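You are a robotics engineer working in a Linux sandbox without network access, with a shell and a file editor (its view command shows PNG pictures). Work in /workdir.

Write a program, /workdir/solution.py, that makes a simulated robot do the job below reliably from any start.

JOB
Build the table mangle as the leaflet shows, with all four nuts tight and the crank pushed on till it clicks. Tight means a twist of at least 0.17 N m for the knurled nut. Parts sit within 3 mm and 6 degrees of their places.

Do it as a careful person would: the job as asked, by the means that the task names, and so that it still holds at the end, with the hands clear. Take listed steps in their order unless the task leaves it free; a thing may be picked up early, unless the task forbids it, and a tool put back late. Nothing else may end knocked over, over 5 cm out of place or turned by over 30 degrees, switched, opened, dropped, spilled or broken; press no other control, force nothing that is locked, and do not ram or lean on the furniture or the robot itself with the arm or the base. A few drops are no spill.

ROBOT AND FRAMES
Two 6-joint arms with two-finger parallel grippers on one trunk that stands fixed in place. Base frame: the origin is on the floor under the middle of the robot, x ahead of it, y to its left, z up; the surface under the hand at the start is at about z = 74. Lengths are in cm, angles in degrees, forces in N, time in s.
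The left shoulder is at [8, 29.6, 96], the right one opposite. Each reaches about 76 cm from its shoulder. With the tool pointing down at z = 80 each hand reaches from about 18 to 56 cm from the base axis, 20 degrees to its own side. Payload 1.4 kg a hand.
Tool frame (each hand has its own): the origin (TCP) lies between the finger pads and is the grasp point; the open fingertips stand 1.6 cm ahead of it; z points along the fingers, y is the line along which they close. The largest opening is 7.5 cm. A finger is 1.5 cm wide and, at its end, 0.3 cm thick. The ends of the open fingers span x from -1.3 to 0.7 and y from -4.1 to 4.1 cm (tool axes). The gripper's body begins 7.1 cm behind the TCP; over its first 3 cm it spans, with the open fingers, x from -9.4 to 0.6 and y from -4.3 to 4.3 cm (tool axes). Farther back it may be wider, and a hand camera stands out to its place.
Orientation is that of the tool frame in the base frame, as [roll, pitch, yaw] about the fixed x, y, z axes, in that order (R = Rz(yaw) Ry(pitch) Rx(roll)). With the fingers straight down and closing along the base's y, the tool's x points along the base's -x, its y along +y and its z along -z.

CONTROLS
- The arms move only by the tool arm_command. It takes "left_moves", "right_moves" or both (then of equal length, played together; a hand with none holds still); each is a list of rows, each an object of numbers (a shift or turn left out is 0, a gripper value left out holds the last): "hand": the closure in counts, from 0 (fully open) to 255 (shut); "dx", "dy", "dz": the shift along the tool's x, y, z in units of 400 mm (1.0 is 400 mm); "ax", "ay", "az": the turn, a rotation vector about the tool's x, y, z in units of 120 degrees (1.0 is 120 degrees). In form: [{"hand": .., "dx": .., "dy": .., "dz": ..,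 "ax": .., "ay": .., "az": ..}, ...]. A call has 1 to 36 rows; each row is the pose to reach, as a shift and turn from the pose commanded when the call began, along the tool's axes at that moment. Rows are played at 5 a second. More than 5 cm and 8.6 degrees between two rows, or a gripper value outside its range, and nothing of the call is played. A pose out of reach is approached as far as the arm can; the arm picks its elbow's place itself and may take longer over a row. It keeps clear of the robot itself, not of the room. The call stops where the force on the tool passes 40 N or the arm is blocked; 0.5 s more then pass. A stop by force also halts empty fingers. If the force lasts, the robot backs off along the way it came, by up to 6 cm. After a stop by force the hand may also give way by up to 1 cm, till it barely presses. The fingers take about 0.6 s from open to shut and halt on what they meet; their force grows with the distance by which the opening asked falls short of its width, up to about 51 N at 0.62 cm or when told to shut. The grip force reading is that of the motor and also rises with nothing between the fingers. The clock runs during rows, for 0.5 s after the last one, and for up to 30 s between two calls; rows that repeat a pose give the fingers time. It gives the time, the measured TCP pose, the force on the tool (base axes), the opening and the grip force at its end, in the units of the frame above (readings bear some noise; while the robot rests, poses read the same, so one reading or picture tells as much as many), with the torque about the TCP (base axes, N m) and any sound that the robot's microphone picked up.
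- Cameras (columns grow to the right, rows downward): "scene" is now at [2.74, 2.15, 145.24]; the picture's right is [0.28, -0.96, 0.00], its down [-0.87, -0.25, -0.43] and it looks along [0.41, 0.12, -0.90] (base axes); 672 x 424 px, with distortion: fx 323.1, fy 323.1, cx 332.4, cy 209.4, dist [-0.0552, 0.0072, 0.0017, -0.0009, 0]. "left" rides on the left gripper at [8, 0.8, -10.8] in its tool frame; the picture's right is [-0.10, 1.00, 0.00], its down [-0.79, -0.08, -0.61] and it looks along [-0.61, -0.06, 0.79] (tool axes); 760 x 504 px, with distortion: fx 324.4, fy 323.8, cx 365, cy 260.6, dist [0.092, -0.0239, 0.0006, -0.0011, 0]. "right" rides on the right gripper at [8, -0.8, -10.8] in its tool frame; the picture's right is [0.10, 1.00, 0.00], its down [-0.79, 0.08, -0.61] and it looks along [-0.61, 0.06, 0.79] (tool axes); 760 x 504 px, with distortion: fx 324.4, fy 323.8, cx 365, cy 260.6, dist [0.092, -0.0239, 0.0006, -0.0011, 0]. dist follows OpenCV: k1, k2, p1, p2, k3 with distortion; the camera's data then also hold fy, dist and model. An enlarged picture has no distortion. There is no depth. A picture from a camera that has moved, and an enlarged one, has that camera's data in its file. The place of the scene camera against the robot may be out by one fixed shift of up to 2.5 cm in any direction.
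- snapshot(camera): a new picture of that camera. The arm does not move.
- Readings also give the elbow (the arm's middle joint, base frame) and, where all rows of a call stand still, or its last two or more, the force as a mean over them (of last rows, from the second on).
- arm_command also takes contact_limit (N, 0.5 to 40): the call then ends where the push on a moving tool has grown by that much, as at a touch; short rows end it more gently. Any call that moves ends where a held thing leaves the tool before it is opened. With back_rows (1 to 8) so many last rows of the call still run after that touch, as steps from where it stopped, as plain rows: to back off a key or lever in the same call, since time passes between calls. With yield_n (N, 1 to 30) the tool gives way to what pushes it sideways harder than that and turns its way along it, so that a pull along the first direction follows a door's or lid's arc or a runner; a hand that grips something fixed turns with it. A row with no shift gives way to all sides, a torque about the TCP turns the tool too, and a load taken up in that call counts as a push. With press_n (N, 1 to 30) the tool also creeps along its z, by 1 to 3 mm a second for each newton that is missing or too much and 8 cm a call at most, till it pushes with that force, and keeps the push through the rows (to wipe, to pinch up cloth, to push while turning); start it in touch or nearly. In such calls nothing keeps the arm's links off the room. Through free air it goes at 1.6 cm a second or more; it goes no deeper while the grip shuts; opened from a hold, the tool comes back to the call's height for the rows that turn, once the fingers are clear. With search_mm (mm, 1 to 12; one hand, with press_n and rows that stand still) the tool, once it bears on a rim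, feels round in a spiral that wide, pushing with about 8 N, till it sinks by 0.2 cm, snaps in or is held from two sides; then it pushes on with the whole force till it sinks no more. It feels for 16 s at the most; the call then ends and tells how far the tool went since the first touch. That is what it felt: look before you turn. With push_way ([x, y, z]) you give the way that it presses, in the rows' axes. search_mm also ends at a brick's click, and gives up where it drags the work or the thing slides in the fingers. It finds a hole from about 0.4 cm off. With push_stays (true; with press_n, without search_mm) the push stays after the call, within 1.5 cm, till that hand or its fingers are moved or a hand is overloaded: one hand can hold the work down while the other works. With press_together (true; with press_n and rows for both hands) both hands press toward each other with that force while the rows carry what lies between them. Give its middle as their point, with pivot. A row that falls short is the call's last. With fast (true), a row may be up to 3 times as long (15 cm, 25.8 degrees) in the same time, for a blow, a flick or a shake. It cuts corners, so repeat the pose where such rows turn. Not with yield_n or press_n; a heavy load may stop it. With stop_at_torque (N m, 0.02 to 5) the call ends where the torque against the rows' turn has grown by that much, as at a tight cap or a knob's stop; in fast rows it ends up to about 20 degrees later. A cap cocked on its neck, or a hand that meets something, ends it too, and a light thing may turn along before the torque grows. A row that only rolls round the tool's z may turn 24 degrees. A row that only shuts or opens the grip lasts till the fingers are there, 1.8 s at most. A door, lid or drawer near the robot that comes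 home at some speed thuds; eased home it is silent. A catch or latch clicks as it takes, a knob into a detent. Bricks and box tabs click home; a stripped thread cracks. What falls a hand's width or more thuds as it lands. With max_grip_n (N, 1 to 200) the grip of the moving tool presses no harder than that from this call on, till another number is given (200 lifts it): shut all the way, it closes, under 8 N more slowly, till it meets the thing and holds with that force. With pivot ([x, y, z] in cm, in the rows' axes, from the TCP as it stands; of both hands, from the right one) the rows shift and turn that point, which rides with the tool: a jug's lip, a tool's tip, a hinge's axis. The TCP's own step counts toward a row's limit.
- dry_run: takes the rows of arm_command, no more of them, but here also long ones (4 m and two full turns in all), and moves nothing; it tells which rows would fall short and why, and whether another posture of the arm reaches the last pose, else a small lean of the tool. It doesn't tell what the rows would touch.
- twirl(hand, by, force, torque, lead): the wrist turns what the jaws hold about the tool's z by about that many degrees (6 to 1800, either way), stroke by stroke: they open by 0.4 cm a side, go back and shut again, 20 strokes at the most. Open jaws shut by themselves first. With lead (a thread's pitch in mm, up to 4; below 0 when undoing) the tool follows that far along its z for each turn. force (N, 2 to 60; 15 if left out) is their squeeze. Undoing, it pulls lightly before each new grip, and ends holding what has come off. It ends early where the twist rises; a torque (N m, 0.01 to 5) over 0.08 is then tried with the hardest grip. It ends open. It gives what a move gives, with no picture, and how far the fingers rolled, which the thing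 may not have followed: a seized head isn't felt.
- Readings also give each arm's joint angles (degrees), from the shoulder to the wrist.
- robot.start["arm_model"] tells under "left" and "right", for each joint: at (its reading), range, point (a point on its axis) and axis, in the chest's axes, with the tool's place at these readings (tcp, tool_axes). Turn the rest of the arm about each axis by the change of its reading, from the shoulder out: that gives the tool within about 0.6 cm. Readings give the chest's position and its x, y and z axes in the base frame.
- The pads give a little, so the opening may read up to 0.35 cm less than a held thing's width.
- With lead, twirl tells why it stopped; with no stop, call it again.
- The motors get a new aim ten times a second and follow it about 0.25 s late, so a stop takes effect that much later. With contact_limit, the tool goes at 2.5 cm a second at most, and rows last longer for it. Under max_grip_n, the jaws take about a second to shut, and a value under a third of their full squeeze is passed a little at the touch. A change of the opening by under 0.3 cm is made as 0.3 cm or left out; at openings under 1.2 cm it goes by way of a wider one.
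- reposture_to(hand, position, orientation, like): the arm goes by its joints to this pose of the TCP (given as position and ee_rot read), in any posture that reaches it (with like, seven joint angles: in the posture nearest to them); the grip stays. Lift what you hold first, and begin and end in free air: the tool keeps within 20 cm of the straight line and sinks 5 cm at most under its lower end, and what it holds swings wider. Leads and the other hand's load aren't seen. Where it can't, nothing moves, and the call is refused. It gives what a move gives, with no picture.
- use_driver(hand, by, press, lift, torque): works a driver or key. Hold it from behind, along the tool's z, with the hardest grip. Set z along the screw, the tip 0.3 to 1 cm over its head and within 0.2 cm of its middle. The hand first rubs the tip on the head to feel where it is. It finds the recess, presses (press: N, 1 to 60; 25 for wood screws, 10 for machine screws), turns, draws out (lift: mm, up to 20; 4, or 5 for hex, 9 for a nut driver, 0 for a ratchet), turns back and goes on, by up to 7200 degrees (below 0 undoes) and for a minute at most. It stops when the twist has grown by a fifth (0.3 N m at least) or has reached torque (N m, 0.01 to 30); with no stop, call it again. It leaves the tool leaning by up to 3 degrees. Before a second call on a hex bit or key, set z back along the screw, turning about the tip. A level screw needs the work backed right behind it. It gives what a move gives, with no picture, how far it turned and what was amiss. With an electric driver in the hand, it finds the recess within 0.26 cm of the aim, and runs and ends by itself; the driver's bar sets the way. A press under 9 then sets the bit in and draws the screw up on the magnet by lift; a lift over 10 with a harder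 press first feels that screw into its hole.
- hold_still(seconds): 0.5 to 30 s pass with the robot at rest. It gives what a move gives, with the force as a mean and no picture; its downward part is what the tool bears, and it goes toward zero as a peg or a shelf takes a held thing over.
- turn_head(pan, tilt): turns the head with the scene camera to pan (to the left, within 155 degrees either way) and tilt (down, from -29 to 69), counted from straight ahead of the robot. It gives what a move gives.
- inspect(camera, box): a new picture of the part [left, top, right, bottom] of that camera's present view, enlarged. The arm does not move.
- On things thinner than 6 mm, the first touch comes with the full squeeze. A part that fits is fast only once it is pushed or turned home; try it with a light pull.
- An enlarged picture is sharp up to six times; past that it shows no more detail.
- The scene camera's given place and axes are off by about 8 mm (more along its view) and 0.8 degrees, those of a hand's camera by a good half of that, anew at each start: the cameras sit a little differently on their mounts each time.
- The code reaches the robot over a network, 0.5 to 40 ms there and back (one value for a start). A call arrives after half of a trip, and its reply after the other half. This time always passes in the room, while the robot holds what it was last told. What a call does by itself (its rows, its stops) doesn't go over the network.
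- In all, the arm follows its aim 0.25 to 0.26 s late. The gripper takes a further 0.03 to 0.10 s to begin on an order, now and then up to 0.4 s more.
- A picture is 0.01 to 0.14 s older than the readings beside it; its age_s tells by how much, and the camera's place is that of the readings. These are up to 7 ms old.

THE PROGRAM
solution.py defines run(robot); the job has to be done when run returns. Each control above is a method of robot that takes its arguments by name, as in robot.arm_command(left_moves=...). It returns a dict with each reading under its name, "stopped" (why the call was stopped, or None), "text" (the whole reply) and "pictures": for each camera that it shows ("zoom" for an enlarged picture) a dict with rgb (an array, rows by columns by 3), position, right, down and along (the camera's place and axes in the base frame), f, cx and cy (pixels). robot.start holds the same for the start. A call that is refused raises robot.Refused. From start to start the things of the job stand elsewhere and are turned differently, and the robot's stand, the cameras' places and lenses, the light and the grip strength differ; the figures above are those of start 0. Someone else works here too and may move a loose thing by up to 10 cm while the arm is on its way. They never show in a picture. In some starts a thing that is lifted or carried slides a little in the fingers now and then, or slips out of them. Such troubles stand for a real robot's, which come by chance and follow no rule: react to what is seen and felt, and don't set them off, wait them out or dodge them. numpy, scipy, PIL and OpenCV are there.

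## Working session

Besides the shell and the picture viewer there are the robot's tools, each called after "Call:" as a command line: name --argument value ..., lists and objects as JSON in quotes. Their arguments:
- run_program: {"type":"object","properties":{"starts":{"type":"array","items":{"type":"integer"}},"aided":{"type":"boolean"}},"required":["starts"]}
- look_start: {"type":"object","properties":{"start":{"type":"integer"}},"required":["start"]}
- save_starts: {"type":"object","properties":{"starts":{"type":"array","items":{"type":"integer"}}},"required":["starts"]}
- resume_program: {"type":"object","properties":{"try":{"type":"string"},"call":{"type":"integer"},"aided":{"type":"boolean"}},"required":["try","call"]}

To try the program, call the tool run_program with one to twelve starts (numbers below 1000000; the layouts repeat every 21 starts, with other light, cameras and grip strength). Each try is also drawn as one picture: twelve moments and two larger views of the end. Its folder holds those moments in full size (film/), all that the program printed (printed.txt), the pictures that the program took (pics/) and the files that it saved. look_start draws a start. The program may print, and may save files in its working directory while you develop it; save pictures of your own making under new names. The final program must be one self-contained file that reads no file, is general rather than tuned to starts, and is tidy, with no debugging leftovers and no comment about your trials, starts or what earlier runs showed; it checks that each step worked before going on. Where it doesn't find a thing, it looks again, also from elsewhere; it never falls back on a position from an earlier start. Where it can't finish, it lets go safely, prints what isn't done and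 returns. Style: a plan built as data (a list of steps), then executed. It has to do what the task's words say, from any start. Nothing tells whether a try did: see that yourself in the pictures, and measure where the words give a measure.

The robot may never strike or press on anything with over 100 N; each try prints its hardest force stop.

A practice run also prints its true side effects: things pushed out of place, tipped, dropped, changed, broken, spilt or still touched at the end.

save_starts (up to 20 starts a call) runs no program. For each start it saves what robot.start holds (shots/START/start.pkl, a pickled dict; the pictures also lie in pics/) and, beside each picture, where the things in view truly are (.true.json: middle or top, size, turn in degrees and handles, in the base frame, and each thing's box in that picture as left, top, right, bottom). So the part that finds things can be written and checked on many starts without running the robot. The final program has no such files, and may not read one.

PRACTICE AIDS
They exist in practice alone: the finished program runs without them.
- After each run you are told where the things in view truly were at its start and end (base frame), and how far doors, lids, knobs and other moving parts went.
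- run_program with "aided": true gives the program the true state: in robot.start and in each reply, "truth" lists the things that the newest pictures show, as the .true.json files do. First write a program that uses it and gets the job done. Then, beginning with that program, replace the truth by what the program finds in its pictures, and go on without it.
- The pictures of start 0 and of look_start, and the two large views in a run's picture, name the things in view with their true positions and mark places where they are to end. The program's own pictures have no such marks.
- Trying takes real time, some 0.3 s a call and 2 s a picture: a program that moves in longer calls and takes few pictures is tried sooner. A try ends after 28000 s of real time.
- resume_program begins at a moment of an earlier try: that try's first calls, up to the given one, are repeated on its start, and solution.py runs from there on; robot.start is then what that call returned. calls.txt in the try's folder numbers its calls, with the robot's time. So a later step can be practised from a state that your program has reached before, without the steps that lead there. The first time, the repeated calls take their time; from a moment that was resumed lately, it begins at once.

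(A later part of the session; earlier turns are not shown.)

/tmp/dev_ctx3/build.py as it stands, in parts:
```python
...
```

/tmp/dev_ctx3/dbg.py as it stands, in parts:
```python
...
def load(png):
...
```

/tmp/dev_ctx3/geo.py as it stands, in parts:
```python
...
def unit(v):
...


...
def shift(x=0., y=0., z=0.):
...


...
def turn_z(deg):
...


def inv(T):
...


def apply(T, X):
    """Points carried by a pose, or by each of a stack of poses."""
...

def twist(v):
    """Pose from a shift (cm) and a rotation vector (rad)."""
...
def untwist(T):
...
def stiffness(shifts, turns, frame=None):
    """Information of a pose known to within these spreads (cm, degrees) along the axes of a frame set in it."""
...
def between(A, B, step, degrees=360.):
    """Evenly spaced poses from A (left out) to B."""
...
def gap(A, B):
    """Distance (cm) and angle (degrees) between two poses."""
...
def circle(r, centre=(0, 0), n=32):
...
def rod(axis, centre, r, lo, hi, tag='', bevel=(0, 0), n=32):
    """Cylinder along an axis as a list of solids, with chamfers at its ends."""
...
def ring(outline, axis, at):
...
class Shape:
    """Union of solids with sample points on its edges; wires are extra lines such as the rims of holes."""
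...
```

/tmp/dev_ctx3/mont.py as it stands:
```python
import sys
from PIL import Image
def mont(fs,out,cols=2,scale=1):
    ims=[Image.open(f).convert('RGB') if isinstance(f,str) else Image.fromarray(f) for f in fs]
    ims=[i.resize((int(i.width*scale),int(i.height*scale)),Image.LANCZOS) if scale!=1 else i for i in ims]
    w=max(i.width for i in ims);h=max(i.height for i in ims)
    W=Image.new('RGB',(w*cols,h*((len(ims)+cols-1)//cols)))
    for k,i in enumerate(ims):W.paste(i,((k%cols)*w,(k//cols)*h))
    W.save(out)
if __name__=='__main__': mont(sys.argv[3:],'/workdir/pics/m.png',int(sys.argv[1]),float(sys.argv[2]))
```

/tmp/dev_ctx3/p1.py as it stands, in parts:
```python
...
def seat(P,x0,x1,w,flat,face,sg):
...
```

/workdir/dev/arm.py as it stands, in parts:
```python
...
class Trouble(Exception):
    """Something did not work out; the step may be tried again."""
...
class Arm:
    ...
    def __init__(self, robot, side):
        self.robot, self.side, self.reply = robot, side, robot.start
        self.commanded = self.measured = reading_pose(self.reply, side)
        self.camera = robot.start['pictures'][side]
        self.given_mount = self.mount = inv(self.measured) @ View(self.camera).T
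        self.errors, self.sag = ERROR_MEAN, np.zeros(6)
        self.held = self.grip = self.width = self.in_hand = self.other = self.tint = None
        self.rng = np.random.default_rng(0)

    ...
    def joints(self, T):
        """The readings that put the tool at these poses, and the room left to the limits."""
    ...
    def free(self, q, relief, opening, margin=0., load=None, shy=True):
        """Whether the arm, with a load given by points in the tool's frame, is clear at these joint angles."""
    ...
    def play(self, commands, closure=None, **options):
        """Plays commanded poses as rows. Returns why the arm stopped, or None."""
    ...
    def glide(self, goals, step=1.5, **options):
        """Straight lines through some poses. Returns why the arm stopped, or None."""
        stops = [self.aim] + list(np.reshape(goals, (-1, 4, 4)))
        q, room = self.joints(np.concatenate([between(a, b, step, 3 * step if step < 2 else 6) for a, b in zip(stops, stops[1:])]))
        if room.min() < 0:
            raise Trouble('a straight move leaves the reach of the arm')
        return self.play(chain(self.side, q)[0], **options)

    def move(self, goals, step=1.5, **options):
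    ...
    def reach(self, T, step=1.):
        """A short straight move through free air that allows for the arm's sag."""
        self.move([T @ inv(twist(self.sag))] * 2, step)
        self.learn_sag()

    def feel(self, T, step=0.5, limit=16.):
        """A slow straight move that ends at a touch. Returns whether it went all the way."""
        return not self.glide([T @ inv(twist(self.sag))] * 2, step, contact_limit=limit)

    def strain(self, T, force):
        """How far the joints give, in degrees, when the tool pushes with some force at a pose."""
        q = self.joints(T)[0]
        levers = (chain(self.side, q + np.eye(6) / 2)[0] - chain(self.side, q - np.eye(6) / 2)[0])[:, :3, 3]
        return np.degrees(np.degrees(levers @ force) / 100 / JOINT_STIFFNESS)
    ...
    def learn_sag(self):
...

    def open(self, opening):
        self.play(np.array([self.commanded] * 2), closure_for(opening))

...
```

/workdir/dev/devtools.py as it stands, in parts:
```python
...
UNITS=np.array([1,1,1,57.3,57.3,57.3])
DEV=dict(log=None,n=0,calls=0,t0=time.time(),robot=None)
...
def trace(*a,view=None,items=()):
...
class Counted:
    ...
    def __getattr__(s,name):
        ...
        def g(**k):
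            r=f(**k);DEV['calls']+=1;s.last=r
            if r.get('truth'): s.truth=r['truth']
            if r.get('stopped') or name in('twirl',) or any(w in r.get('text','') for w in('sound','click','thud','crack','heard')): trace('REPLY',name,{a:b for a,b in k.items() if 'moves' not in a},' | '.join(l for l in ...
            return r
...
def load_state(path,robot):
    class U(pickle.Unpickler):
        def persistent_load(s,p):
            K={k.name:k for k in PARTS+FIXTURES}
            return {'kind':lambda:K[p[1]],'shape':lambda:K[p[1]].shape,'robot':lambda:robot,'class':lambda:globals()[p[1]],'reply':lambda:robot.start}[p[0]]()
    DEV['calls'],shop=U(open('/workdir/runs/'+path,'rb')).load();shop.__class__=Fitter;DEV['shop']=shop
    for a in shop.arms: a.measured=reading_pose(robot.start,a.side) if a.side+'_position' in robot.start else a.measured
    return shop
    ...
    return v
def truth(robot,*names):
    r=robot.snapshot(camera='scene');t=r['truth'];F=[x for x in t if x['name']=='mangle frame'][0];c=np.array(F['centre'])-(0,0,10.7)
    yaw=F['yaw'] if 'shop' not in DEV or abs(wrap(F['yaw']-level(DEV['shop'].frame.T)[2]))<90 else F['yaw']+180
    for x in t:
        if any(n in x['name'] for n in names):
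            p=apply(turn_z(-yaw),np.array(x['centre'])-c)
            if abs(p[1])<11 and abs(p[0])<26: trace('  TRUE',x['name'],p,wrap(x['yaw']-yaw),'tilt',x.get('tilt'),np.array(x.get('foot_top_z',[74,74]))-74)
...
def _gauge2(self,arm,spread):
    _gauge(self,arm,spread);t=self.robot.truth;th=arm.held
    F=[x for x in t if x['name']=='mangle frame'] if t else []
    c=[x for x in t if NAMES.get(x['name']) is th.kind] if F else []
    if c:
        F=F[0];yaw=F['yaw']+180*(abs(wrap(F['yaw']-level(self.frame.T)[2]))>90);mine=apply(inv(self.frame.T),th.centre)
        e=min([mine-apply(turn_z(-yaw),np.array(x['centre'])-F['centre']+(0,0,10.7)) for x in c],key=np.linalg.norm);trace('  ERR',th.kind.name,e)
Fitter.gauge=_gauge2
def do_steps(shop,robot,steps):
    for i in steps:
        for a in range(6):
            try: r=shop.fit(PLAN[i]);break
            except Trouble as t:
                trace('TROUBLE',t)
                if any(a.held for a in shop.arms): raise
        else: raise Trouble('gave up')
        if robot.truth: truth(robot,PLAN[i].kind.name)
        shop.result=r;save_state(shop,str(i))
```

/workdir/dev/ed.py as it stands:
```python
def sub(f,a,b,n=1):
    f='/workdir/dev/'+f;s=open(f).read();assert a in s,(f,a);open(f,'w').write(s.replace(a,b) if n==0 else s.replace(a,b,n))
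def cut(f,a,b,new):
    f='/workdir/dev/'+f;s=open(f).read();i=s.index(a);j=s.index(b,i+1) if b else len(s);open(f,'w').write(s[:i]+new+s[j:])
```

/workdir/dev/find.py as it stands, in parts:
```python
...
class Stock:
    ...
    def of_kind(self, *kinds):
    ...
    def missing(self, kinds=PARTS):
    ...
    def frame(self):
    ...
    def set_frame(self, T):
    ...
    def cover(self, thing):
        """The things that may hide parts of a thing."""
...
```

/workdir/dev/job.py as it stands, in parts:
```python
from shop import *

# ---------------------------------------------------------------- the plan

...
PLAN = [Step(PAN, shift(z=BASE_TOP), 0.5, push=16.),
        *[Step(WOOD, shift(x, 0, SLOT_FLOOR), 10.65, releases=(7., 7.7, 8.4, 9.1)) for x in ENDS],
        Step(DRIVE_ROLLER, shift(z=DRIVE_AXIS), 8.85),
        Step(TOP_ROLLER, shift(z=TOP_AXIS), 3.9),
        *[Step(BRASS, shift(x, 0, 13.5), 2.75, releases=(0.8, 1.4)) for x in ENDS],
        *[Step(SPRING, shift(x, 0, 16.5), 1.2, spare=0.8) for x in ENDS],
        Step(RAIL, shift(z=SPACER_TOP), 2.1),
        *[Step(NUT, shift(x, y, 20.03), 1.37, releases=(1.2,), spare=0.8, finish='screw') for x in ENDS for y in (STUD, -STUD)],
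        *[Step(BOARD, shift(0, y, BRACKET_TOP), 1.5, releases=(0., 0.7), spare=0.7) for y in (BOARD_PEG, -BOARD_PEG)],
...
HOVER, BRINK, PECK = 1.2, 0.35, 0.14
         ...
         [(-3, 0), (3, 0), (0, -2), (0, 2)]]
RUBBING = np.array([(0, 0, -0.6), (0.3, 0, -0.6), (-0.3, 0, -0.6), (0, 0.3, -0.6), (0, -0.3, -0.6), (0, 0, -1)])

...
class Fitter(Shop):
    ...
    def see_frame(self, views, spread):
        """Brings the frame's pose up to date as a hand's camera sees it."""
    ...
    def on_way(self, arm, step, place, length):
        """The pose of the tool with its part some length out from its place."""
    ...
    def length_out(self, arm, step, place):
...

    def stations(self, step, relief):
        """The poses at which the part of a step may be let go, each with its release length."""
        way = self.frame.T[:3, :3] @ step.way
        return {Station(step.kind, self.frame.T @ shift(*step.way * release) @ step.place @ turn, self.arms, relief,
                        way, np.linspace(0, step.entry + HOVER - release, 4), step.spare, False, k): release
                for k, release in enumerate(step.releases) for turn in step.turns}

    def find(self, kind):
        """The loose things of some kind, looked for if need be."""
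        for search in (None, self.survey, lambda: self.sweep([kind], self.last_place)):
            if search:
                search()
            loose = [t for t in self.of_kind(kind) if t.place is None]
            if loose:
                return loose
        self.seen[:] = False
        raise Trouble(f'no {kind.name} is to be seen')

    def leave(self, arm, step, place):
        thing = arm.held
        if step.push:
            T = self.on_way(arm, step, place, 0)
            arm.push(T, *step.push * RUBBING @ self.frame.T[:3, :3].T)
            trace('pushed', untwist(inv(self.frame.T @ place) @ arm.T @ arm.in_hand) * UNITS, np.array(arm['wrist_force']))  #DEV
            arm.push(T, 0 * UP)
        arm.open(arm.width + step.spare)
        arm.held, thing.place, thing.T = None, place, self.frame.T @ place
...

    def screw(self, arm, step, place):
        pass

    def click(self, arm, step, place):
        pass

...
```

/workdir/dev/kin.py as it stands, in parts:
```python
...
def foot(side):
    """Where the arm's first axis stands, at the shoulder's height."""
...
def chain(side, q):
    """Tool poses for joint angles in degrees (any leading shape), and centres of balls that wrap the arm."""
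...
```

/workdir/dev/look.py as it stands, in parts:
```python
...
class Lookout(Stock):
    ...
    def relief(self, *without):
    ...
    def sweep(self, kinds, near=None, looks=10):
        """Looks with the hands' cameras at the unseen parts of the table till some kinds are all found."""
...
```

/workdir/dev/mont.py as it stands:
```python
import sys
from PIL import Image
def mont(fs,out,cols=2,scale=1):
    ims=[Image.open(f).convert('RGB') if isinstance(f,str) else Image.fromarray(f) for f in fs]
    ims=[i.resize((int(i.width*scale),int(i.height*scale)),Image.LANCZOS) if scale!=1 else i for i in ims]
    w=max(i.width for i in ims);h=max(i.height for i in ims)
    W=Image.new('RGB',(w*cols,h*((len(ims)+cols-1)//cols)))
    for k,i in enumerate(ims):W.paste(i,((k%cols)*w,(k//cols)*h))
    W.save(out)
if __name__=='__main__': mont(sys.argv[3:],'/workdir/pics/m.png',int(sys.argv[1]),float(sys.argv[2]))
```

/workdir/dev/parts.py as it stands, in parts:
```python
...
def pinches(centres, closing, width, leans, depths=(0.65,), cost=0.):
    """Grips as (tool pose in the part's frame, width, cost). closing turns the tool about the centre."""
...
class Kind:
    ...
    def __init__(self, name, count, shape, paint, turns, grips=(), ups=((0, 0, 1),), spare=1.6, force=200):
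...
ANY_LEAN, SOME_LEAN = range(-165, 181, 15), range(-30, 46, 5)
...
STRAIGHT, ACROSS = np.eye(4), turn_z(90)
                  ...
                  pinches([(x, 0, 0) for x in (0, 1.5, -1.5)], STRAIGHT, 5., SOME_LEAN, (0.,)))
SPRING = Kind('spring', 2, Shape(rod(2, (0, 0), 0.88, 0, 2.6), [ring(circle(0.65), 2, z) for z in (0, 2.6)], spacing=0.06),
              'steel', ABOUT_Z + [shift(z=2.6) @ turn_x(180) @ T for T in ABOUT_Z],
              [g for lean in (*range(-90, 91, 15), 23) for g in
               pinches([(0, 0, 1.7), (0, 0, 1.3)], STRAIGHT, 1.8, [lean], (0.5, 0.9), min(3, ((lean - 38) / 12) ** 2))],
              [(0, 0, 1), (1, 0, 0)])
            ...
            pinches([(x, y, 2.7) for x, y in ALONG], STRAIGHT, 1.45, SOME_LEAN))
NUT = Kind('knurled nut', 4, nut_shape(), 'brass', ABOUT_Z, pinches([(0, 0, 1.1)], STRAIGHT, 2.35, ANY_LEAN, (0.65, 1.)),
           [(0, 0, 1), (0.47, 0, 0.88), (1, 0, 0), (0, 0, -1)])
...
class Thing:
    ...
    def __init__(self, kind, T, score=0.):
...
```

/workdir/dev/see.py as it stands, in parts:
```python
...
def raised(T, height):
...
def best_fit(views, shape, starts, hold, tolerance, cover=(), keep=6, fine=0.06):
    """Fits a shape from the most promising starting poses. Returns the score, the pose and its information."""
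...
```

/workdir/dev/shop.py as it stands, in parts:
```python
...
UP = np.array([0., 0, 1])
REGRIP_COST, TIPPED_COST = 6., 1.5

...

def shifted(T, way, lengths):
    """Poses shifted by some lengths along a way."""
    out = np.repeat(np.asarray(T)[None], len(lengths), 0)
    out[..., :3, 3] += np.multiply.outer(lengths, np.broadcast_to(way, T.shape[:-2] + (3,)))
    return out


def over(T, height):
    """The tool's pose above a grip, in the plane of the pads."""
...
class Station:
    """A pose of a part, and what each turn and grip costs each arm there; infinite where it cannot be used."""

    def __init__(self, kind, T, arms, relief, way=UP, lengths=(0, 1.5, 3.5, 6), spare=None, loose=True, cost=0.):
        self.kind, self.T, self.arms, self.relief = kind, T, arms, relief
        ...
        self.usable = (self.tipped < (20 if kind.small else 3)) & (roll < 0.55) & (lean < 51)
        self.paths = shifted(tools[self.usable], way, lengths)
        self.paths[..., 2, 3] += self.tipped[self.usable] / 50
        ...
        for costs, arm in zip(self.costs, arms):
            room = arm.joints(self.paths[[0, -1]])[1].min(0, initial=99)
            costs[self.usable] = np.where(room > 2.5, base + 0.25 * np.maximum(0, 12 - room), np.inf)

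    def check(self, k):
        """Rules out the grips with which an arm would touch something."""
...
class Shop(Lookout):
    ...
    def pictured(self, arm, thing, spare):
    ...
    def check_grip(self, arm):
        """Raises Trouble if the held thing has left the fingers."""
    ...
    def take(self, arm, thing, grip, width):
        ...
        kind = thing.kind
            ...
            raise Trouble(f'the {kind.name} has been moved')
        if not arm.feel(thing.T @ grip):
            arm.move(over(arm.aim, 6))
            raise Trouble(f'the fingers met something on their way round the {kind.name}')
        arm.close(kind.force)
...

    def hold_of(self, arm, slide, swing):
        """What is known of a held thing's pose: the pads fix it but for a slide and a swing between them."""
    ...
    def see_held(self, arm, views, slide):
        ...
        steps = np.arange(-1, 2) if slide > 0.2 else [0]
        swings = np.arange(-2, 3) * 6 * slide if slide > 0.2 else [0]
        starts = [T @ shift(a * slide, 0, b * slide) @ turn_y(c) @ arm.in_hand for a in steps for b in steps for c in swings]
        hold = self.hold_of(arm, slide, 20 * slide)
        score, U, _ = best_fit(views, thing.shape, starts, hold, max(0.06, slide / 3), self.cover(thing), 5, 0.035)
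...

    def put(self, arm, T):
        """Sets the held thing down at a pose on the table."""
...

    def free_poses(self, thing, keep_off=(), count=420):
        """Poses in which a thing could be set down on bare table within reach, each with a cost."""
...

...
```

```bash
cd /workdir/runs; sed -n '386,392p' 027*/calls.txt | cut -c1-260; diff <(sed -n '1,350p' 026*/calls.txt | cut -c1-90) <(sed -n '1,350p' 027*/calls.txt | cut -c1-90) | head -20; grep -n "c3[123][0-9]" 026*/log.txt | cut -c1-150 | head -20; grep -n "c38[4-9]\|c39[0-2]" 027*/log.txt | cut -c1-400
```

```text
386 649.8 s inspect
387 650.8 s arm_command
388 650.8 s inspect
389 651.6 s arm_command
390 653.1 s arm_command
391 654.2 s arm_command
392 654.9 s arm_command
179,350c179,350
< 179 333.6 s arm_command
< 180 334.7 s arm_command
< 181 334.7 s inspect
< 182 334.8 s inspect
< 183 335.6 s inspect
< 184 337.5 s snapshot
< 185 338.5 s hold_still
< 186 344.1 s arm_command
< 187 344.1 s inspect
< 188 346.6 s arm_command
< 189 346.6 s inspect
< 190 348.4 s arm_command
< 191 349.9 s arm_command
< 192 351.4 s arm_command
< 193 357.3 s arm_command
< 194 362.2 s arm_command
< 195 362.2 s inspect
< 196 365.1 s arm_command
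< 197 366.2 s arm_command
187:c310 side 0.61 [-0.18 -0.29 0.18 -0.25 -0.04 0.23]
188:c310 fitted brass bearing 0.56 [0.06 -0.11 0.11 -1.88 -0.57 0.01] #68
189:c311   TRUE brass bearing [12.51 -0.06 15.60] -180.00 tilt 2 [13.50 17.80]
190:c312 STATE 5 t=533 real=409
191:c312 legs brass bearing 2 10.14 right leans -0.23 -0.00 [40.91 -23.91 76.05] [32.00 -23.00 74.00]
192:c315 confirm brass bearing brass bearing 0.60 0.48
193:c315 refine brass bearing 0.71 [0.02 0.09 -0.32] 0.94 #69
194:c317 refine brass bearing 0.78 [0.02 0.02 0.16] 0.47 #70
195:c319 gripped brass bearing 2.93 51.60 [-0.02 -0.00 -0.05 -0.15 -0.08 -0.30]
196:c322 held brass bearing 0.76 [-0.08 0.03 -0.03 0.46 -0.00 0.14] #71
197:c325 legs brass bearing 1 3.85 left leans 30.00 29.26 [32.00 -23.00 76.10] [43.70 20.91 88.04]
198:c330 confirm brass bearing brass bearing 0.77 0.60
199:c330 refine brass bearing 0.81 [0.01 -0.03 -0.06] 0.35 #72
200:c332 refine brass bearing 0.79 [-0.20 0.01 0.18] 0.20 #73
201:c334 gripped brass bearing 2.93 50.60 [0.06 0.05 0.13 0.11 0.09 0.07]
202:c338 frame 0.74 [-0.14 -0.23 -0.03 -0.52 0.21 0.23] #74
203:c338 held brass bearing 0.69 [-0.15 -0.02 -0.21 0.19 -0.03 -0.00] #75
204:c338   ERR brass bearing [-0.02 -0.33 -0.11]
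205:c338 align brass bearing 0.17 [-0.06 -0.39 3.79 -1.45 0.22 -0.05] sag [0.23 -0.04 0.05 -0.16 0.68 -0.03]
41:c384 STATE 7 t=646 real=368
42:c384 legs spring 1 3.79 left leans -0.00 -0.44 [20.78 28.38 75.30] [43.86 21.00 90.22]
43:c386 confirm spring spring 0.48 0.17
44:c386 refine spring 0.75 [0.14 0.04 -0.30] 2.42 #19
45:c388 refine spring 0.73 [0.11 0.03 -0.26] 0.81 #20
46:c390 gripped spring 0.00 38.90 [-2.30 -0.26 -6.57 0.96 1.77 1.85]
47:c392 TROUBLE the fingers did not close on the spring
48:c392 legs spring 1 4.49 left leans -11.91 -14.81 [20.72 28.39 75.30] [43.86 21.00 90.22]
```

```bash
cd /workdir/dev; rm -f ../pics/m.png; python3 mont.py 2 1 ../runs/027*/dbg/{008,010,020,028}.jpg
```

```text
(no output)
```

View /workdir/pics/m.png

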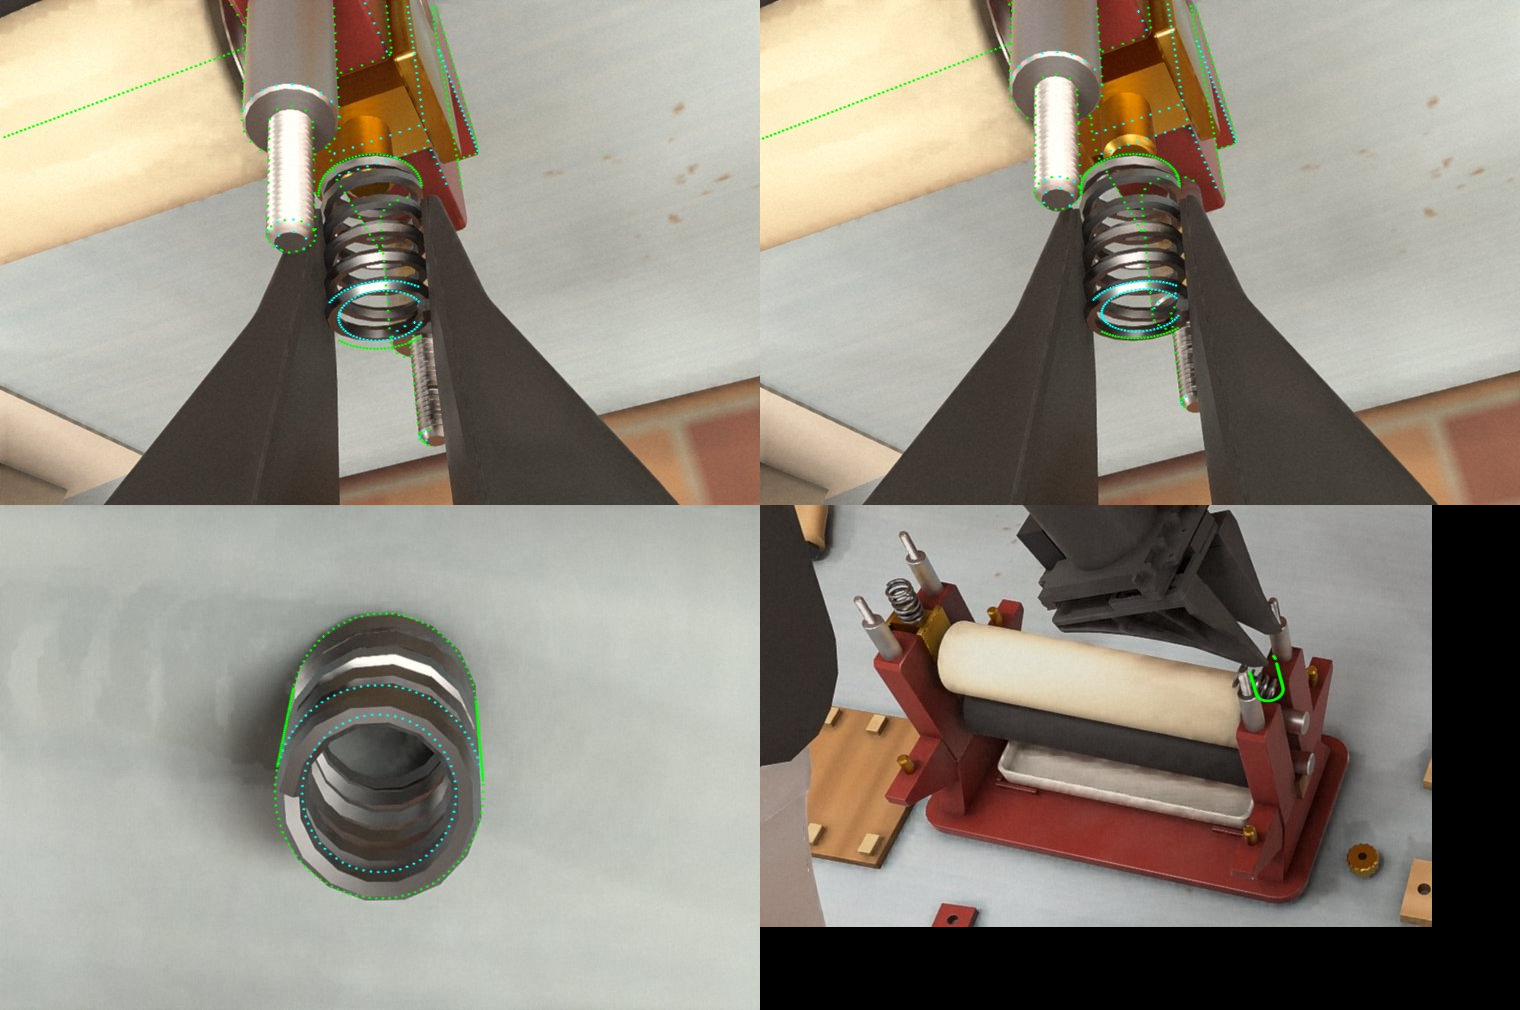

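```bash
cd /workdir/dev
cat > /tmp/e.py <<'E'
from ed import *
sub('parts.py',"Shape(rod(2, (0, 0), 0.88, 0, 2.6), [ring(circle(0.65), 2, z) for z in (0, 2.6)], spacing=0.06)","Shape(rod(2, (0, 0), 0.88, 0, 2.6, bevel=(0.07, 0.07)), [ring(circle(0.61), 2, z) for z in (0, 2.6)], spacing=0.06)")
sub('parts.py',"pinches([(0, 0, 1.1)], STRAIGHT, 2.35, ANY_LEAN, (0.65, 1.))","pinches([(0, 0, 1.1)], STRAIGHT, 2.35, (*ANY_LEAN, 8, 22), (0.85, 0.6))")
sub('shop.py','''def shifted(T, way, lengths):
    """Poses shifted by some lengths along a way."""
    out = np.repeat(np.asarray(T)[None], len(lengths), 0)
    out[..., :3, 3] += np.multiply.outer(lengths, np.broadcast_to(way, T.shape[:-2] + (3,)))
    return out


''','')
sub('shop.py',"def __init__(self, kind, T, arms, relief, way=UP, lengths=(0, 1.5, 3.5, 6), spare=None, loose=True, cost=0.):","def __init__(self, kind, T, arms, relief, motions=LIFTING, spare=None, loose=True, cost=0.):")
sub('shop.py',"REGRIP_COST, TIPPED_COST = 6., 1.5","REGRIP_COST, TIPPED_COST, SHUNNED_COST = 6., 1.5, 4.\nLIFTING = np.array([shift(z=height) for height in (0, 1.5, 3.5, 6)])")
sub('shop.py',"self.paths = shifted(tools[self.usable], way, lengths)","self.paths = motions[:, None] @ tools[self.usable]")
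sub('shop.py',"""            room = arm.joints(self.paths[[0, -1]])[1].min(0, initial=99)
            costs[self.usable] = np.where(room > 2.5, base + 0.25 * np.maximum(0, 12 - room), np.inf)
""","""            room = arm.joints(self.paths[[0, *range(3, len(motions))]])[1].min(0, initial=99)
            shunned = sum(np.linalg.norm((self.paths[0] - U)[:, :3] * (7, 7, 7, 1), axis=(1, 2)) < 4 for U in arm.shunned)
            costs[self.usable] = np.where(room > 2.5, base + 0.25 * np.maximum(0, 12 - room) + SHUNNED_COST * shunned, np.inf)
""")
sub('arm.py',"self.rng = np.random.default_rng(0)","self.rng, self.shunned = np.random.default_rng(0), []")
sub('arm.py','''        self.move([T @ inv(twist(self.sag))] * 2, step)
        self.learn_sag()
''','''        self.move([T @ inv(twist(self.sag))] * 2, step)
        self.check_arrival()
        self.learn_sag()

    def check_arrival(self):
        """Raises Trouble if the robot has held the tool back from a pose in free air."""
        if gap(self.commanded, self.measured)[0] > (0.7 if self.held is None or self.held.kind.small else 2.5):
            self.shunned.append(self.aim)
            self.commanded = self.measured
            raise Trouble(f'the {self.side} arm does not get where it is sent')
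''')
sub('shop.py','''        if not arm.feel(thing.T @ grip):
            arm.move(over(arm.aim, 6))
''','''        if not arm.feel(thing.T @ grip) or gap(arm.T, thing.T @ grip)[0] > 0.6:
            arm.shunned.append(thing.T @ grip)
            arm.commanded = arm.measured
            arm.move(over(arm.aim, 6))
''')
sub('shop.py',"hold = self.hold_of(arm, slide, 20 * slide)","hold = self.hold_of(arm, slide, 0.3 if thing.kind is SPRING else 20 * slide)")
sub('shop.py',"swings = np.arange(-2, 3) * 6 * slide if slide > 0.2 else [0]","swings = np.arange(-2, 3) * 6 * slide if slide > (0.6 if thing.kind is SPRING else 0.2) else [0]")
cut('job.py',"    def stations(","    def find(",'''    def stations(self, step, relief):
        """The poses at which the part of a step may be let go, each with its release length."""
        stations, F = {}, self.frame.T
        for k, release in enumerate(step.releases):
            motions = [shift(*step.way * length) for length in np.linspace(0, step.entry + HOVER - release, 4)]
            if step.finish == 'screw':
                motions += [shift(z=-depth) @ step.place @ turn_z(-angle) @ inv(step.place)
                            for depth in (0, release) for angle in np.linspace(0, LEAST_STROKE, 3)]
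            for turn in step.turns:
                T = F @ shift(*step.way * release) @ step.place @ turn
                stations[Station(step.kind, T, self.arms, relief, F @ motions @ inv(F), step.spare, False, k)] = release
        return stations

''')
cut('job.py',"    def screw(","    def click(",'''    def stroke_angles(self, arm, step, place):
        """The angles about its stud through which a nut can be turned in one stroke, 0 among them."""
        angles = np.arange(-LONGEST_STROKE, LONGEST_STROKE + 1, 7.5)
        q, room = arm.joints(np.array([[self.on_way(arm, step, place @ turn_z(-a), length) for a in angles] for length in (0, step.entry)]))
        ok = ((room > 4) & arm.free(q, self.relief(), arm.width + step.spare, shy=False)).all(0)
        ok |= (angles >= 0) & (angles <= LEAST_STROKE)
        stretch = np.cumsum(~ok)
        angles = angles[ok & (stretch == stretch[len(angles) // 2])]
        return angles[np.abs(angles - np.median(angles)) <= LONGEST_STROKE / 2]

    def stroke(self, arm, step, place, angles, length):
        """Grips a nut that stands some length over its seat and turns it. Returns why the turn stopped, or None."""
        poses = [self.on_way(arm, step, place @ turn_z(-a), length - PITCH * (a - angles[0]) / 360) for a in angles]
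        stopped = arm.play(chain(arm.side, arm.joints(np.array([arm.aim] + poses[1:]))[0])[0], 255, max_grip_n=NUT_GRIP, stop_at_torque=TWIST)
        trace('stroke', length, untwist(inv(poses[-1]) @ arm.T) * UNITS, np.array(arm['wrist_force']), np.array(arm['torque']), arm['width'], arm['finger_force'])  #DEV
        return stopped

    def see_nut(self, arm, thing, step, place, length):
        """Measures how far a nut on its stud stands over its seat. Returns that and how well it was made out."""
        views = [self.pictured(arm, thing, 3.5)]
        self.see_frame(views, 0.15)
        starts = [self.frame.T @ shift(z=length + dz) @ place for dz in np.arange(-0.6, 0.61, 0.2)]
        score, T, _ = best_fit(views, thing.shape, starts, stiffness((0.005, 0.005, 0.3), 0.2), 0.07, self.cover(thing), 3, 0.035)
        trace('nut', score, (inv(self.frame.T @ place) @ T)[2, 3], view=views[0], items=[(thing.shape, T)])  #DEV
        self.robot.truth and truth(self.robot, 'nut', fresh=False)  #DEV
        return (inv(self.frame.T @ place) @ T)[2, 3], score

    def screw(self, arm, step, place):
        thing, length = arm.held, self.length_out(arm, step, place) - 0.1
        arm.sag = np.zeros(6)
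        angles = self.stroke_angles(arm, step, place)
        trace('angles', angles[0], angles[-1])  #DEV
        for count in range(70):
            turn = angles if count else np.r_[0, angles[angles > 0]]
            stopped = self.stroke(arm, step, place, turn, length)
            length -= PITCH * (turn[-1] - turn[0]) / 360
            arm.open(arm.width + step.spare)
            if stopped:
                break
            arm.glide([self.on_way(arm, step, place @ turn_z(-a), length) for a in angles[::-1]], 2.)
            if count < 3 or count % 4 == 0:
                thing.place = shift(z=length) @ place
                self.set_frame(self.frame.T)
                length, score = self.see_nut(arm, thing, step, place, length)
                arm.move(self.on_way(arm, step, place @ turn_z(-angles[0]), length))
        self.see_nut(arm, thing, step, place, length)
        arm.held, thing.place = None, place
        self.set_frame(self.frame.T)
        arm.move(raised(arm.aim, 3), 1.)

''')
sub('job.py',"RUBBING =","PITCH, LEAST_STROKE, LONGEST_STROKE, NUT_GRIP, TWIST = 0.1, 60., 150., 25., 0.3\nRUBBING =")
sub('job.py',"releases=(1.2,), spare=0.8, finish='screw'","releases=(1.2,), spare=1., finish='screw'")
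sub('arm.py',"between(a, b, step, 3 * step if step < 2 else 6)","between(a, b, step, 3 * step if step < 2 else 8)")
sub('devtools.py',"def truth(robot,*names):\n    r=robot.snapshot(camera='scene');t=r['truth'];F=[x for x in t if x['name']=='mangle frame'][0];","def truth(robot,*names,fresh=True):\n    t=robot.snapshot(camera='scene')['truth'] if fresh else robot.truth;F=[x for x in t if x['name']=='mangle frame'][0];")
sub('devtools.py',"trace('  ERR',th.kind.name,e)","trace('  ERR',th.kind.name,e,'tilt',np.degrees(np.arccos(abs(th.T[2,2]))),[x.get('tilt') for x in c])")
sub('devtools.py',"any(w in r.get('text','') for w in('sound','click','thud','crack','heard'))","any(w in r.get('text','') for w in('sound','click','thud','crack','heard','short','reach','clear','itself'))")
sub('devtools.py',"    for a in shop.arms: a.measured=","    for a in shop.arms: a.shunned=getattr(a,'shunned',[]);a.measured=")
E
PYTHONPATH=. python3 /tmp/e.py; cat d1.py; cat > e6.py <<'E'
from devtools import *
@guarded
def run(robot):
    shop=load_state('027_start8/state_9.pkl',robot);L,R=shop.arms
    do_steps(shop,robot,[10])
E
cat > d4.py <<'E'
from devtools import *
class R: start={}
shop=load_state('027_start8/state_9.pkl',R)
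for t in shop.things: print(t.kind.name,t.centre,t.place is not None)
for i in range(10,17):
    s=PLAN[i];things=[t for t in shop.of_kind(s.kind) if t.place is None]
    st=shop.stations(s,shop.relief(*things))
    for x in st:
        for k in (0,1): x.check(k)
    print(i,[x.costs.min((1,2)) for x in st][:3], [np.isfinite(x.costs).sum() for x in st][:24])
E
python3 d4.py
```

```text
from devtools import *
class R: start={}
DEV['log']=open('/dev/stdout','w')
print([(k.name,len(k.grips)) for k in PARTS])
shop=load_state('020_start8/state_0.pkl',R())
for i in range(1,17):
    step=PLAN[i];t0=time.time()
    things=shop.find(step.kind)
    st=shop.stations(step,shop.relief(*things))
    try:
        thing,start,legs,cost=shop.legs_for(things,list(st));print(i,step.kind.name,thing.centre,len(legs),'%.1f'%cost,[l[0] for l in legs],st[legs[-1][3]],'%.1fs'%(time.time()-t0))
    except NoGrip as e:
        thing=things[0]
        for s in st:
            for k in (0,1): s.check(k)
        print(i,e,sum(np.isfinite(s.costs).sum((1,2)) for s in st))
    T=shop.frame.T@step.place;thing.T=T;thing.place=step.place
frame [44.22 33.3  84.66] False
leaflet [75.73 -7.39 87.1 ] False
top rail [44.3  33.17 94.97] True
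drive roller [44.22 34.74 81.98] True
top roller [44.23 33.27 86.91] True
cradle [39.77 57.74 74.6 ] False
feed board [39.61 -2.65 74.56] False
feed board [50.11 -1.91 74.55] False
peg board [27.8  -2.11 74.5 ] False
drip pan [44.14 33.41 76.14] True
crank [62.12 74.34 75.28] False
knurled nut [32.88 -3.71 74.84] False
knurled nut [54.18 -6.64 75.03] False
wooden bearing [44.45 45.85 80.62] True
knurled nut [21.68 12.89 74.78] False
knurled nut [40.92 14.79 74.79] False
wooden bearing [43.91 20.86 80.31] True
brass bearing [43.98 20.75 89.25] True
brass bearing [44.53 45.74 89.56] True
spring [44.55 45.71 91.72] True
spring [44.   20.72 91.41] True
10 [array([0.52,  inf])] [np.int64(81)]
11 [array([0.78,  inf])] [np.int64(31)]
12 [array([0.4, inf])] [np.int64(94)]
13 [array([0.71,  inf])] [np.int64(52)]
14 [array([inf, inf]), array([1.87,  inf])] [np.int64(0), np.int64(74)]
15 [array([1.12,  inf]), array([1.87,  inf])] [np.int64(1), np.int64(75)]
16 [array([inf, inf]), array([inf, inf]), array([inf, inf])] [np.int64(0), np.int64(0), np.int64(0), np.int64(0), np.int64(36), np.int64(37), np.int64(5), np.int64(0), np.int64(0), np.int64(0), np.int64(0), np.int64(0), np.int64(0), np.int64(0), np.int64(0), np.int64(0), np.int64(7), np.int64(0), np.int64(0), np.int64(0), np.int64(0), np.int64(0), np.int64(0), np.int64(0)]
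```

```bash
cd /workdir/dev; python3 build.py e6
```

```text
2362 lines
```

Call:
resume_program --try "027_start8" --call 447 --aided true

```text
start 8: the program ran to its end; ended at 749 s after 8 calls; force stops 0; side effects: none; picture: runs/028_start8/film.png
truly, at the start (base frame, cm): mangle frame middle [45.2, 33.2, 84.7], turned -92.0 degrees; drip pan middle [35.7, 79.3, 75.0], turned -73.0 degrees; drive roller middle [42.4, 53.1, 77.4], turned 90.0 degrees; top roller middle [41.0, 61.8, 77.4], turned -90.0 degrees; wooden bearing middle [63.8, 18.1, 75.1], turned -170.0 degrees; brass bearing middle [41.4, -24.0, 76.1], turned 152.0 degrees; coil spring middle [45.2, 5.8, 75.3], turned 93.0 degrees; feed board middle [40.3, -2.7, 74.6], turned -90.0 degrees; wooden bearing middle [27.1, -18.4, 75.1], turned -32.0 degrees; brass bearing middle [59.1, -0.9, 76.1], turned -85.0 degrees; coil spring middle [21.8, 28.4, 75.3], turned -90.0 degrees; feed board middle [50.8, -2.1, 74.6], turned -95.0 degrees; top rail middle [29.1, 29.9, 75.9], turned -87.0 degrees; knurled nut middle [55.0, -6.9, 74.8], turned 68.0 degrees; knurled nut middle [41.8, 14.7, 74.8], turned -166.0 degrees; knurled nut middle [22.5, 13.1, 74.8], turned 1.0 degrees
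truly, at the end (base frame, cm): mangle frame middle [45.2, 33.2, 84.7], turned -92.0 degrees; drive roller middle [45.3, 34.5, 82.2], turned 178.0 degrees; top roller middle [45.2, 32.9, 87.1], turned -2.0 degrees; wooden bearing middle [44.8, 20.7, 80.7], turned 88.0 degrees; brass bearing middle [34.1, -18.2, 75.4], turned -144.0 degrees; coil spring middle [45.9, 45.8, 91.8], turned 81.0 degrees; feed board middle [40.3, -2.7, 74.6], turned -90.0 degrees; brass bearing middle [45.7, 45.7, 89.6], turned -92.0 degrees; feed board middle [50.8, -2.1, 74.6], turned -95.0 degrees; top rail middle [45.1, 33.1, 95.2], turned 88.0 degrees; knurled nut middle [55.0, -6.9, 74.8], turned 68.0 degrees; knurled nut middle [22.7, 12.1, 75.1], turned -75.0 degrees; knurled nut middle [33.2, -3.6, 75.7], turned 79.0 degrees; crank middle [63.6, 73.8, 75.3], turned -65.0 degrees; wide peg board middle [28.5, -2.0, 74.9], turned -90.0 degrees
```

```bash
cd /workdir/dev; ../L ' (side|frame|seat) ' | sed 's/sag .*//' | cut -c1-250 | head -90
```

```text
c447 legs nut 1 1.03 left leans 8.32 7.71 [21.68 12.89 74.78] [41.67 45.73 95.17]
c449 confirm nut knurled nut .80 .24
c449 refine nut .74 [0 .04 .05] .46 #1
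c451 refine nut .76 [-.03 .10 .09] .34 #2
c453 gripped nut 2.20 51.30 [-.06 -.06 .01 -.15 -.24 -.09]
c455 REPLY arm_command {} t: 749.1 | left joints allow a turn about the tool's z of: [80.0, -160.0] | stopped in row 4 (left hand): the held thing left the tool; the comm
c455 TROUBLE the left arm was stopped: stopped in row 4 (left hand): the held thing left the tool; the commanded pose is now the measured one
c455 Traceback (most recent call last):
  File "solution.py", line 2316, in run
    try: f(robot)
         ~^^^^^^^
  File "solution.py", line 2361, in run
    do_steps(shop,robot,[10])
    ~~~~~~~~^^^^^^^^^^^^^^^^^
  File "solution.py", line 2349, in do_steps
    try: r=shop.fit(PLAN[i]);break
           ~~~~~~~~^^^^^^^^^
  File "solution.py", line 2236, in fit
    self.insert(arm, step, place, release)
    ~~~~~~~~~~~^^^^^^^^^^^^^^^^^^^^^^^^^^^
  File "solution.py", line 2116, in insert
    self.go(arm, self.on_way(arm, step, place, step.entry + HOVER))
    ~~~~~~~^^^^^^^^^^^^^^^^^^^^^^^^^^^^^^^^^^^^^^^^^^^^^^^^^^^^^^^^
  File "solution.py", line 1557, in go
    arm.travel(T, relief or self.relief(), opening)
    ~~~~~~~~~~^^^^^^^^^^^^^^^^^^^^^^^^^^^^^^^^^^^^^
  File "solution.py", line 1040, in travel
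    raise Trouble(f'the {self.side} arm was stopped: {stopped}')
<run_path>.Trouble: the left arm was stopped: stopped in row 4 (left hand): the held thing left the tool; the commanded pose is now the measured one

c455 END real=151
```

```bash
cd /workdir/dev; grep "c455 REPLY" ../runs/028*/log.txt; ls ../runs/028*/film; tail -8 ../runs/028*/calls.txt; python3 - <<'E'
import pickle,glob,numpy as np
np.set_printoptions(precision=2,suppress=True)
for r in pickle.load(open(glob.glob('/workdir/runs/028*/rec.pkl')[0],'rb')): print(r[0],r[3][:3,3],r[4],r[6],r[7])
E
rm -f ../pics/m.png; python3 mont.py 2 1 ../runs/028*/dbg/00{1,2}.jpg
```

```text
c455 REPLY arm_command {} t: 749.1 | left joints allow a turn about the tool's z of: [80.0, -160.0] | stopped in row 4 (left hand): the held thing left the tool; the commanded pose is now the measured one
00_600s.png
01_600s.png
02_634s.png
03_634s.png
04_668s.png
05_668s.png
06_705s.png
07_705s.png
08_743s.png
09_743s.png
10_749s.png
11_749s.png
448 740.1 s arm_command
449 740.1 s inspect
450 742.8 s arm_command
451 742.8 s inspect
452 744.6 s arm_command
453 746.1 s arm_command
454 747.6 s arm_command
455 749.1 s arm_command
448 [22.08 12.13 81.99] [ 1.2 -0.7  0.2] 3.99 None
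450 [22.12 12.02 78.37] [-0.6  0.   0.2] 3.99 None
452 [21.98 12.09 76.17] [-1.4 -0.4  0.4] 3.99 None
453 [21.99 12.09 76.18] [ 0.9 -0.1 -0.1] 2.2 None
454 [22.02 12.12 80.1 ] [ 0.3 -0.1 -1.2] 2.2 None
455 [26.92 11.2  83.1 ] [ 0.6 -0.5  1.4] 0.0 stopped in row 4 (left hand): the held thing left the tool; the commanded pose is now the measured one
```

View /workdir/pics/m.png

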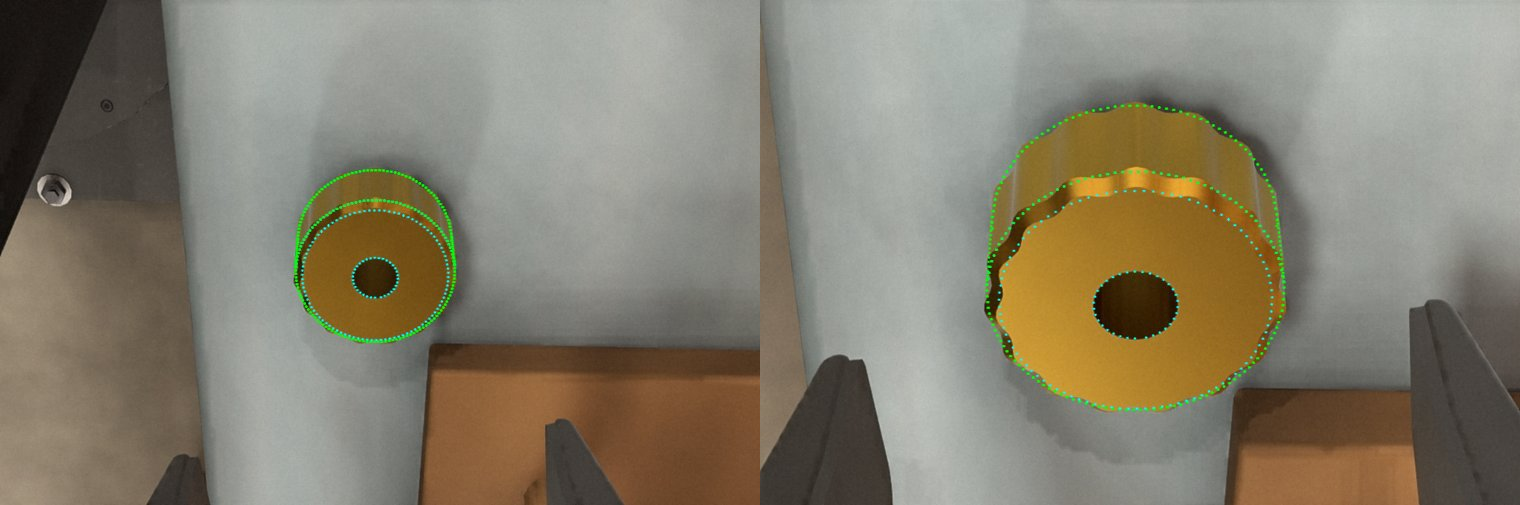

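```bash
cd /workdir/dev; cat > /tmp/e.py <<'E'
from ed import *
sub('parts.py',"(*ANY_LEAN, 8, 22), (0.85, 0.6))","(*ANY_LEAN, 8, 22), (0.6, 0.85))")
cut('job.py',"    def find(","    def leave(",'''    def find(self, kind):
        """The loose things of some kind; what is missing is looked for first."""
        for search in (self.survey, lambda: self.sweep([kind], self.last_place)):
            if self.missing([kind]):
                search()
        loose = [t for t in self.of_kind(kind) if t.place is None]
        if not loose:
            self.seen[:] = False
            raise Trouble(f'no {kind.name} is to be seen')
        return loose

''')
open('job.py','a').write('''
    def recover(self):
        """Gets the hands clear and empty after a trouble."""
        for arm in self.arms:
            if arm.held:
                with suppress(Trouble):
                    self.check_grip(arm)
            arm.back_off(self.relief())
            if arm.held:
                self.put_down(arm)

    def persist(self, action, *arguments, tries=10):
        """Does something, and begins it again after each trouble."""
        for attempt in range(tries):
            try:
                if attempt:
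                    self.recover()
                return action(*arguments)
            except Trouble as trouble:
                trace('TROUBLE', trouble)  #DEV
                if attempt == tries - 1:
                    raise
''')
sub('job.py',"from shop import *\n","from shop import *\nfrom contextlib import suppress\n")
sub('shop.py',"    def free_poses(",'''    def put_down(self, arm):
        """Sets the held thing down on the nearest bare spot that suits the grip."""
        thing, relief, k = arm.held, self.relief(), self.arms.index(arm)
        thing.T = arm.T @ arm.in_hand
        g = int(np.argmin(np.abs(thing.kind.grips - arm.grip).sum((1, 2))))
        stops = [Station(thing.kind, T, self.arms, relief, cost=c) for c, T in self.free_poses(thing)]
        while np.isfinite((stop := min(stops, key=lambda s: s.costs[k, :, g].min())).costs[k, :, g]).any():
            if stop.checked[k]:
                return self.put(arm, stop.T @ thing.kind.turns[np.argmin(stop.costs[k, :, g])])
            stop.check(k)
        raise Trouble(f'there is no room to put the {thing.kind.name} down')

    def free_poses(''')
sub('arm.py',"    def open(self",'''    def back_off(self, relief):
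        """Draws the tool out of whatever it is close to, by the shortest straight way that ends in free air."""
        load = None if self.held is None else apply(self.in_hand, self.held.kind.skin)
        self.commanded, T = self.measured, self.T
        ways = unit([(0, 0, 1), (0, 0, 1) - T[:3, 2], -T[:3, 2], (0, 0, 1) + unit(foot(self.side) - T[:3, 3])])
        goals = np.array([shift(*way * length) @ T for length in np.arange(0, 14) for way in ways])
        q, room = self.joints(goals)
        ok = (room > 0) & self.free(q, relief, self.opening, 0.6, load, shy=False)
        if ok.any() and not ok[0]:
            self.move(goals[np.argmax(ok)], 1.)

    def open(self''')
cut('devtools.py',"        for a in range(6):","        if robot.truth: truth","        r=shop.persist(shop.fit,PLAN[i])\n")
sub('devtools.py',"('left_','right_','chest','head','truth')","('left_','right_','chest','head','truth','left joints','right joints')")
E
PYTHONPATH=. python3 /tmp/e.py; python3 build.py e6
```

```text
2403 lines
```

Call:
resume_program --try "027_start8" --call 447 --aided true

```text
start 8: the program ran to its end; ended at 996 s after 122 calls; force stops 0; side effects: none; picture: runs/029_start8/film.png
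truly, at the start (base frame, cm): mangle frame middle [45.2, 33.2, 84.7], turned -92.0 degrees; drip pan middle [35.7, 79.3, 75.0], turned -73.0 degrees; drive roller middle [42.4, 53.1, 77.4], turned 90.0 degrees; top roller middle [41.0, 61.8, 77.4], turned -90.0 degrees; wooden bearing middle [63.8, 18.1, 75.1], turned -170.0 degrees; brass bearing middle [41.4, -24.0, 76.1], turned 152.0 degrees; coil spring middle [45.2, 5.8, 75.3], turned 93.0 degrees; feed board middle [40.3, -2.7, 74.6], turned -90.0 degrees; wooden bearing middle [27.1, -18.4, 75.1], turned -32.0 degrees; brass bearing middle [59.1, -0.9, 76.1], turned -85.0 degrees; coil spring middle [21.8, 28.4, 75.3], turned -90.0 degrees; feed board middle [50.8, -2.1, 74.6], turned -95.0 degrees; top rail middle [29.1, 29.9, 75.9], turned -87.0 degrees; knurled nut middle [55.0, -6.9, 74.8], turned 68.0 degrees; knurled nut middle [41.8, 14.7, 74.8], turned -166.0 degrees; knurled nut middle [22.5, 13.1, 74.8], turned 1.0 degrees
truly, at the end (base frame, cm): mangle frame middle [45.2, 33.2, 84.7], turned -92.0 degrees; drip pan middle [45.2, 33.2, 76.6], turned 88.0 degrees; drive roller middle [45.3, 34.5, 82.2], turned 178.0 degrees; top roller middle [45.2, 32.9, 87.1], turned -2.0 degrees; wooden bearing middle [44.8, 20.7, 80.7], turned 88.0 degrees; brass bearing middle [34.1, -18.2, 75.4], turned -144.0 degrees; coil spring middle [45.9, 45.8, 91.8], turned 81.0 degrees; feed board middle [40.3, -2.7, 74.6], turned -90.0 degrees; brass bearing middle [45.7, 45.7, 89.6], turned -92.0 degrees; coil spring middle [44.8, 21.3, 90.3], turned -4.0 degrees; feed board middle [50.8, -2.1, 74.6], turned -95.0 degrees; top rail middle [45.1, 33.1, 95.2], turned 88.0 degrees; knurled nut middle [55.0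, -6.9, 74.8], turned 68.0 degrees; knurled nut middle [41.8, 14.7, 74.8], turned -166.0 degrees; knurled nut middle [42.8, 45.8, 94.9], turned 23.0 degrees; knurled nut middle [33.2, -3.6, 75.7], turned 79.0 degrees
```

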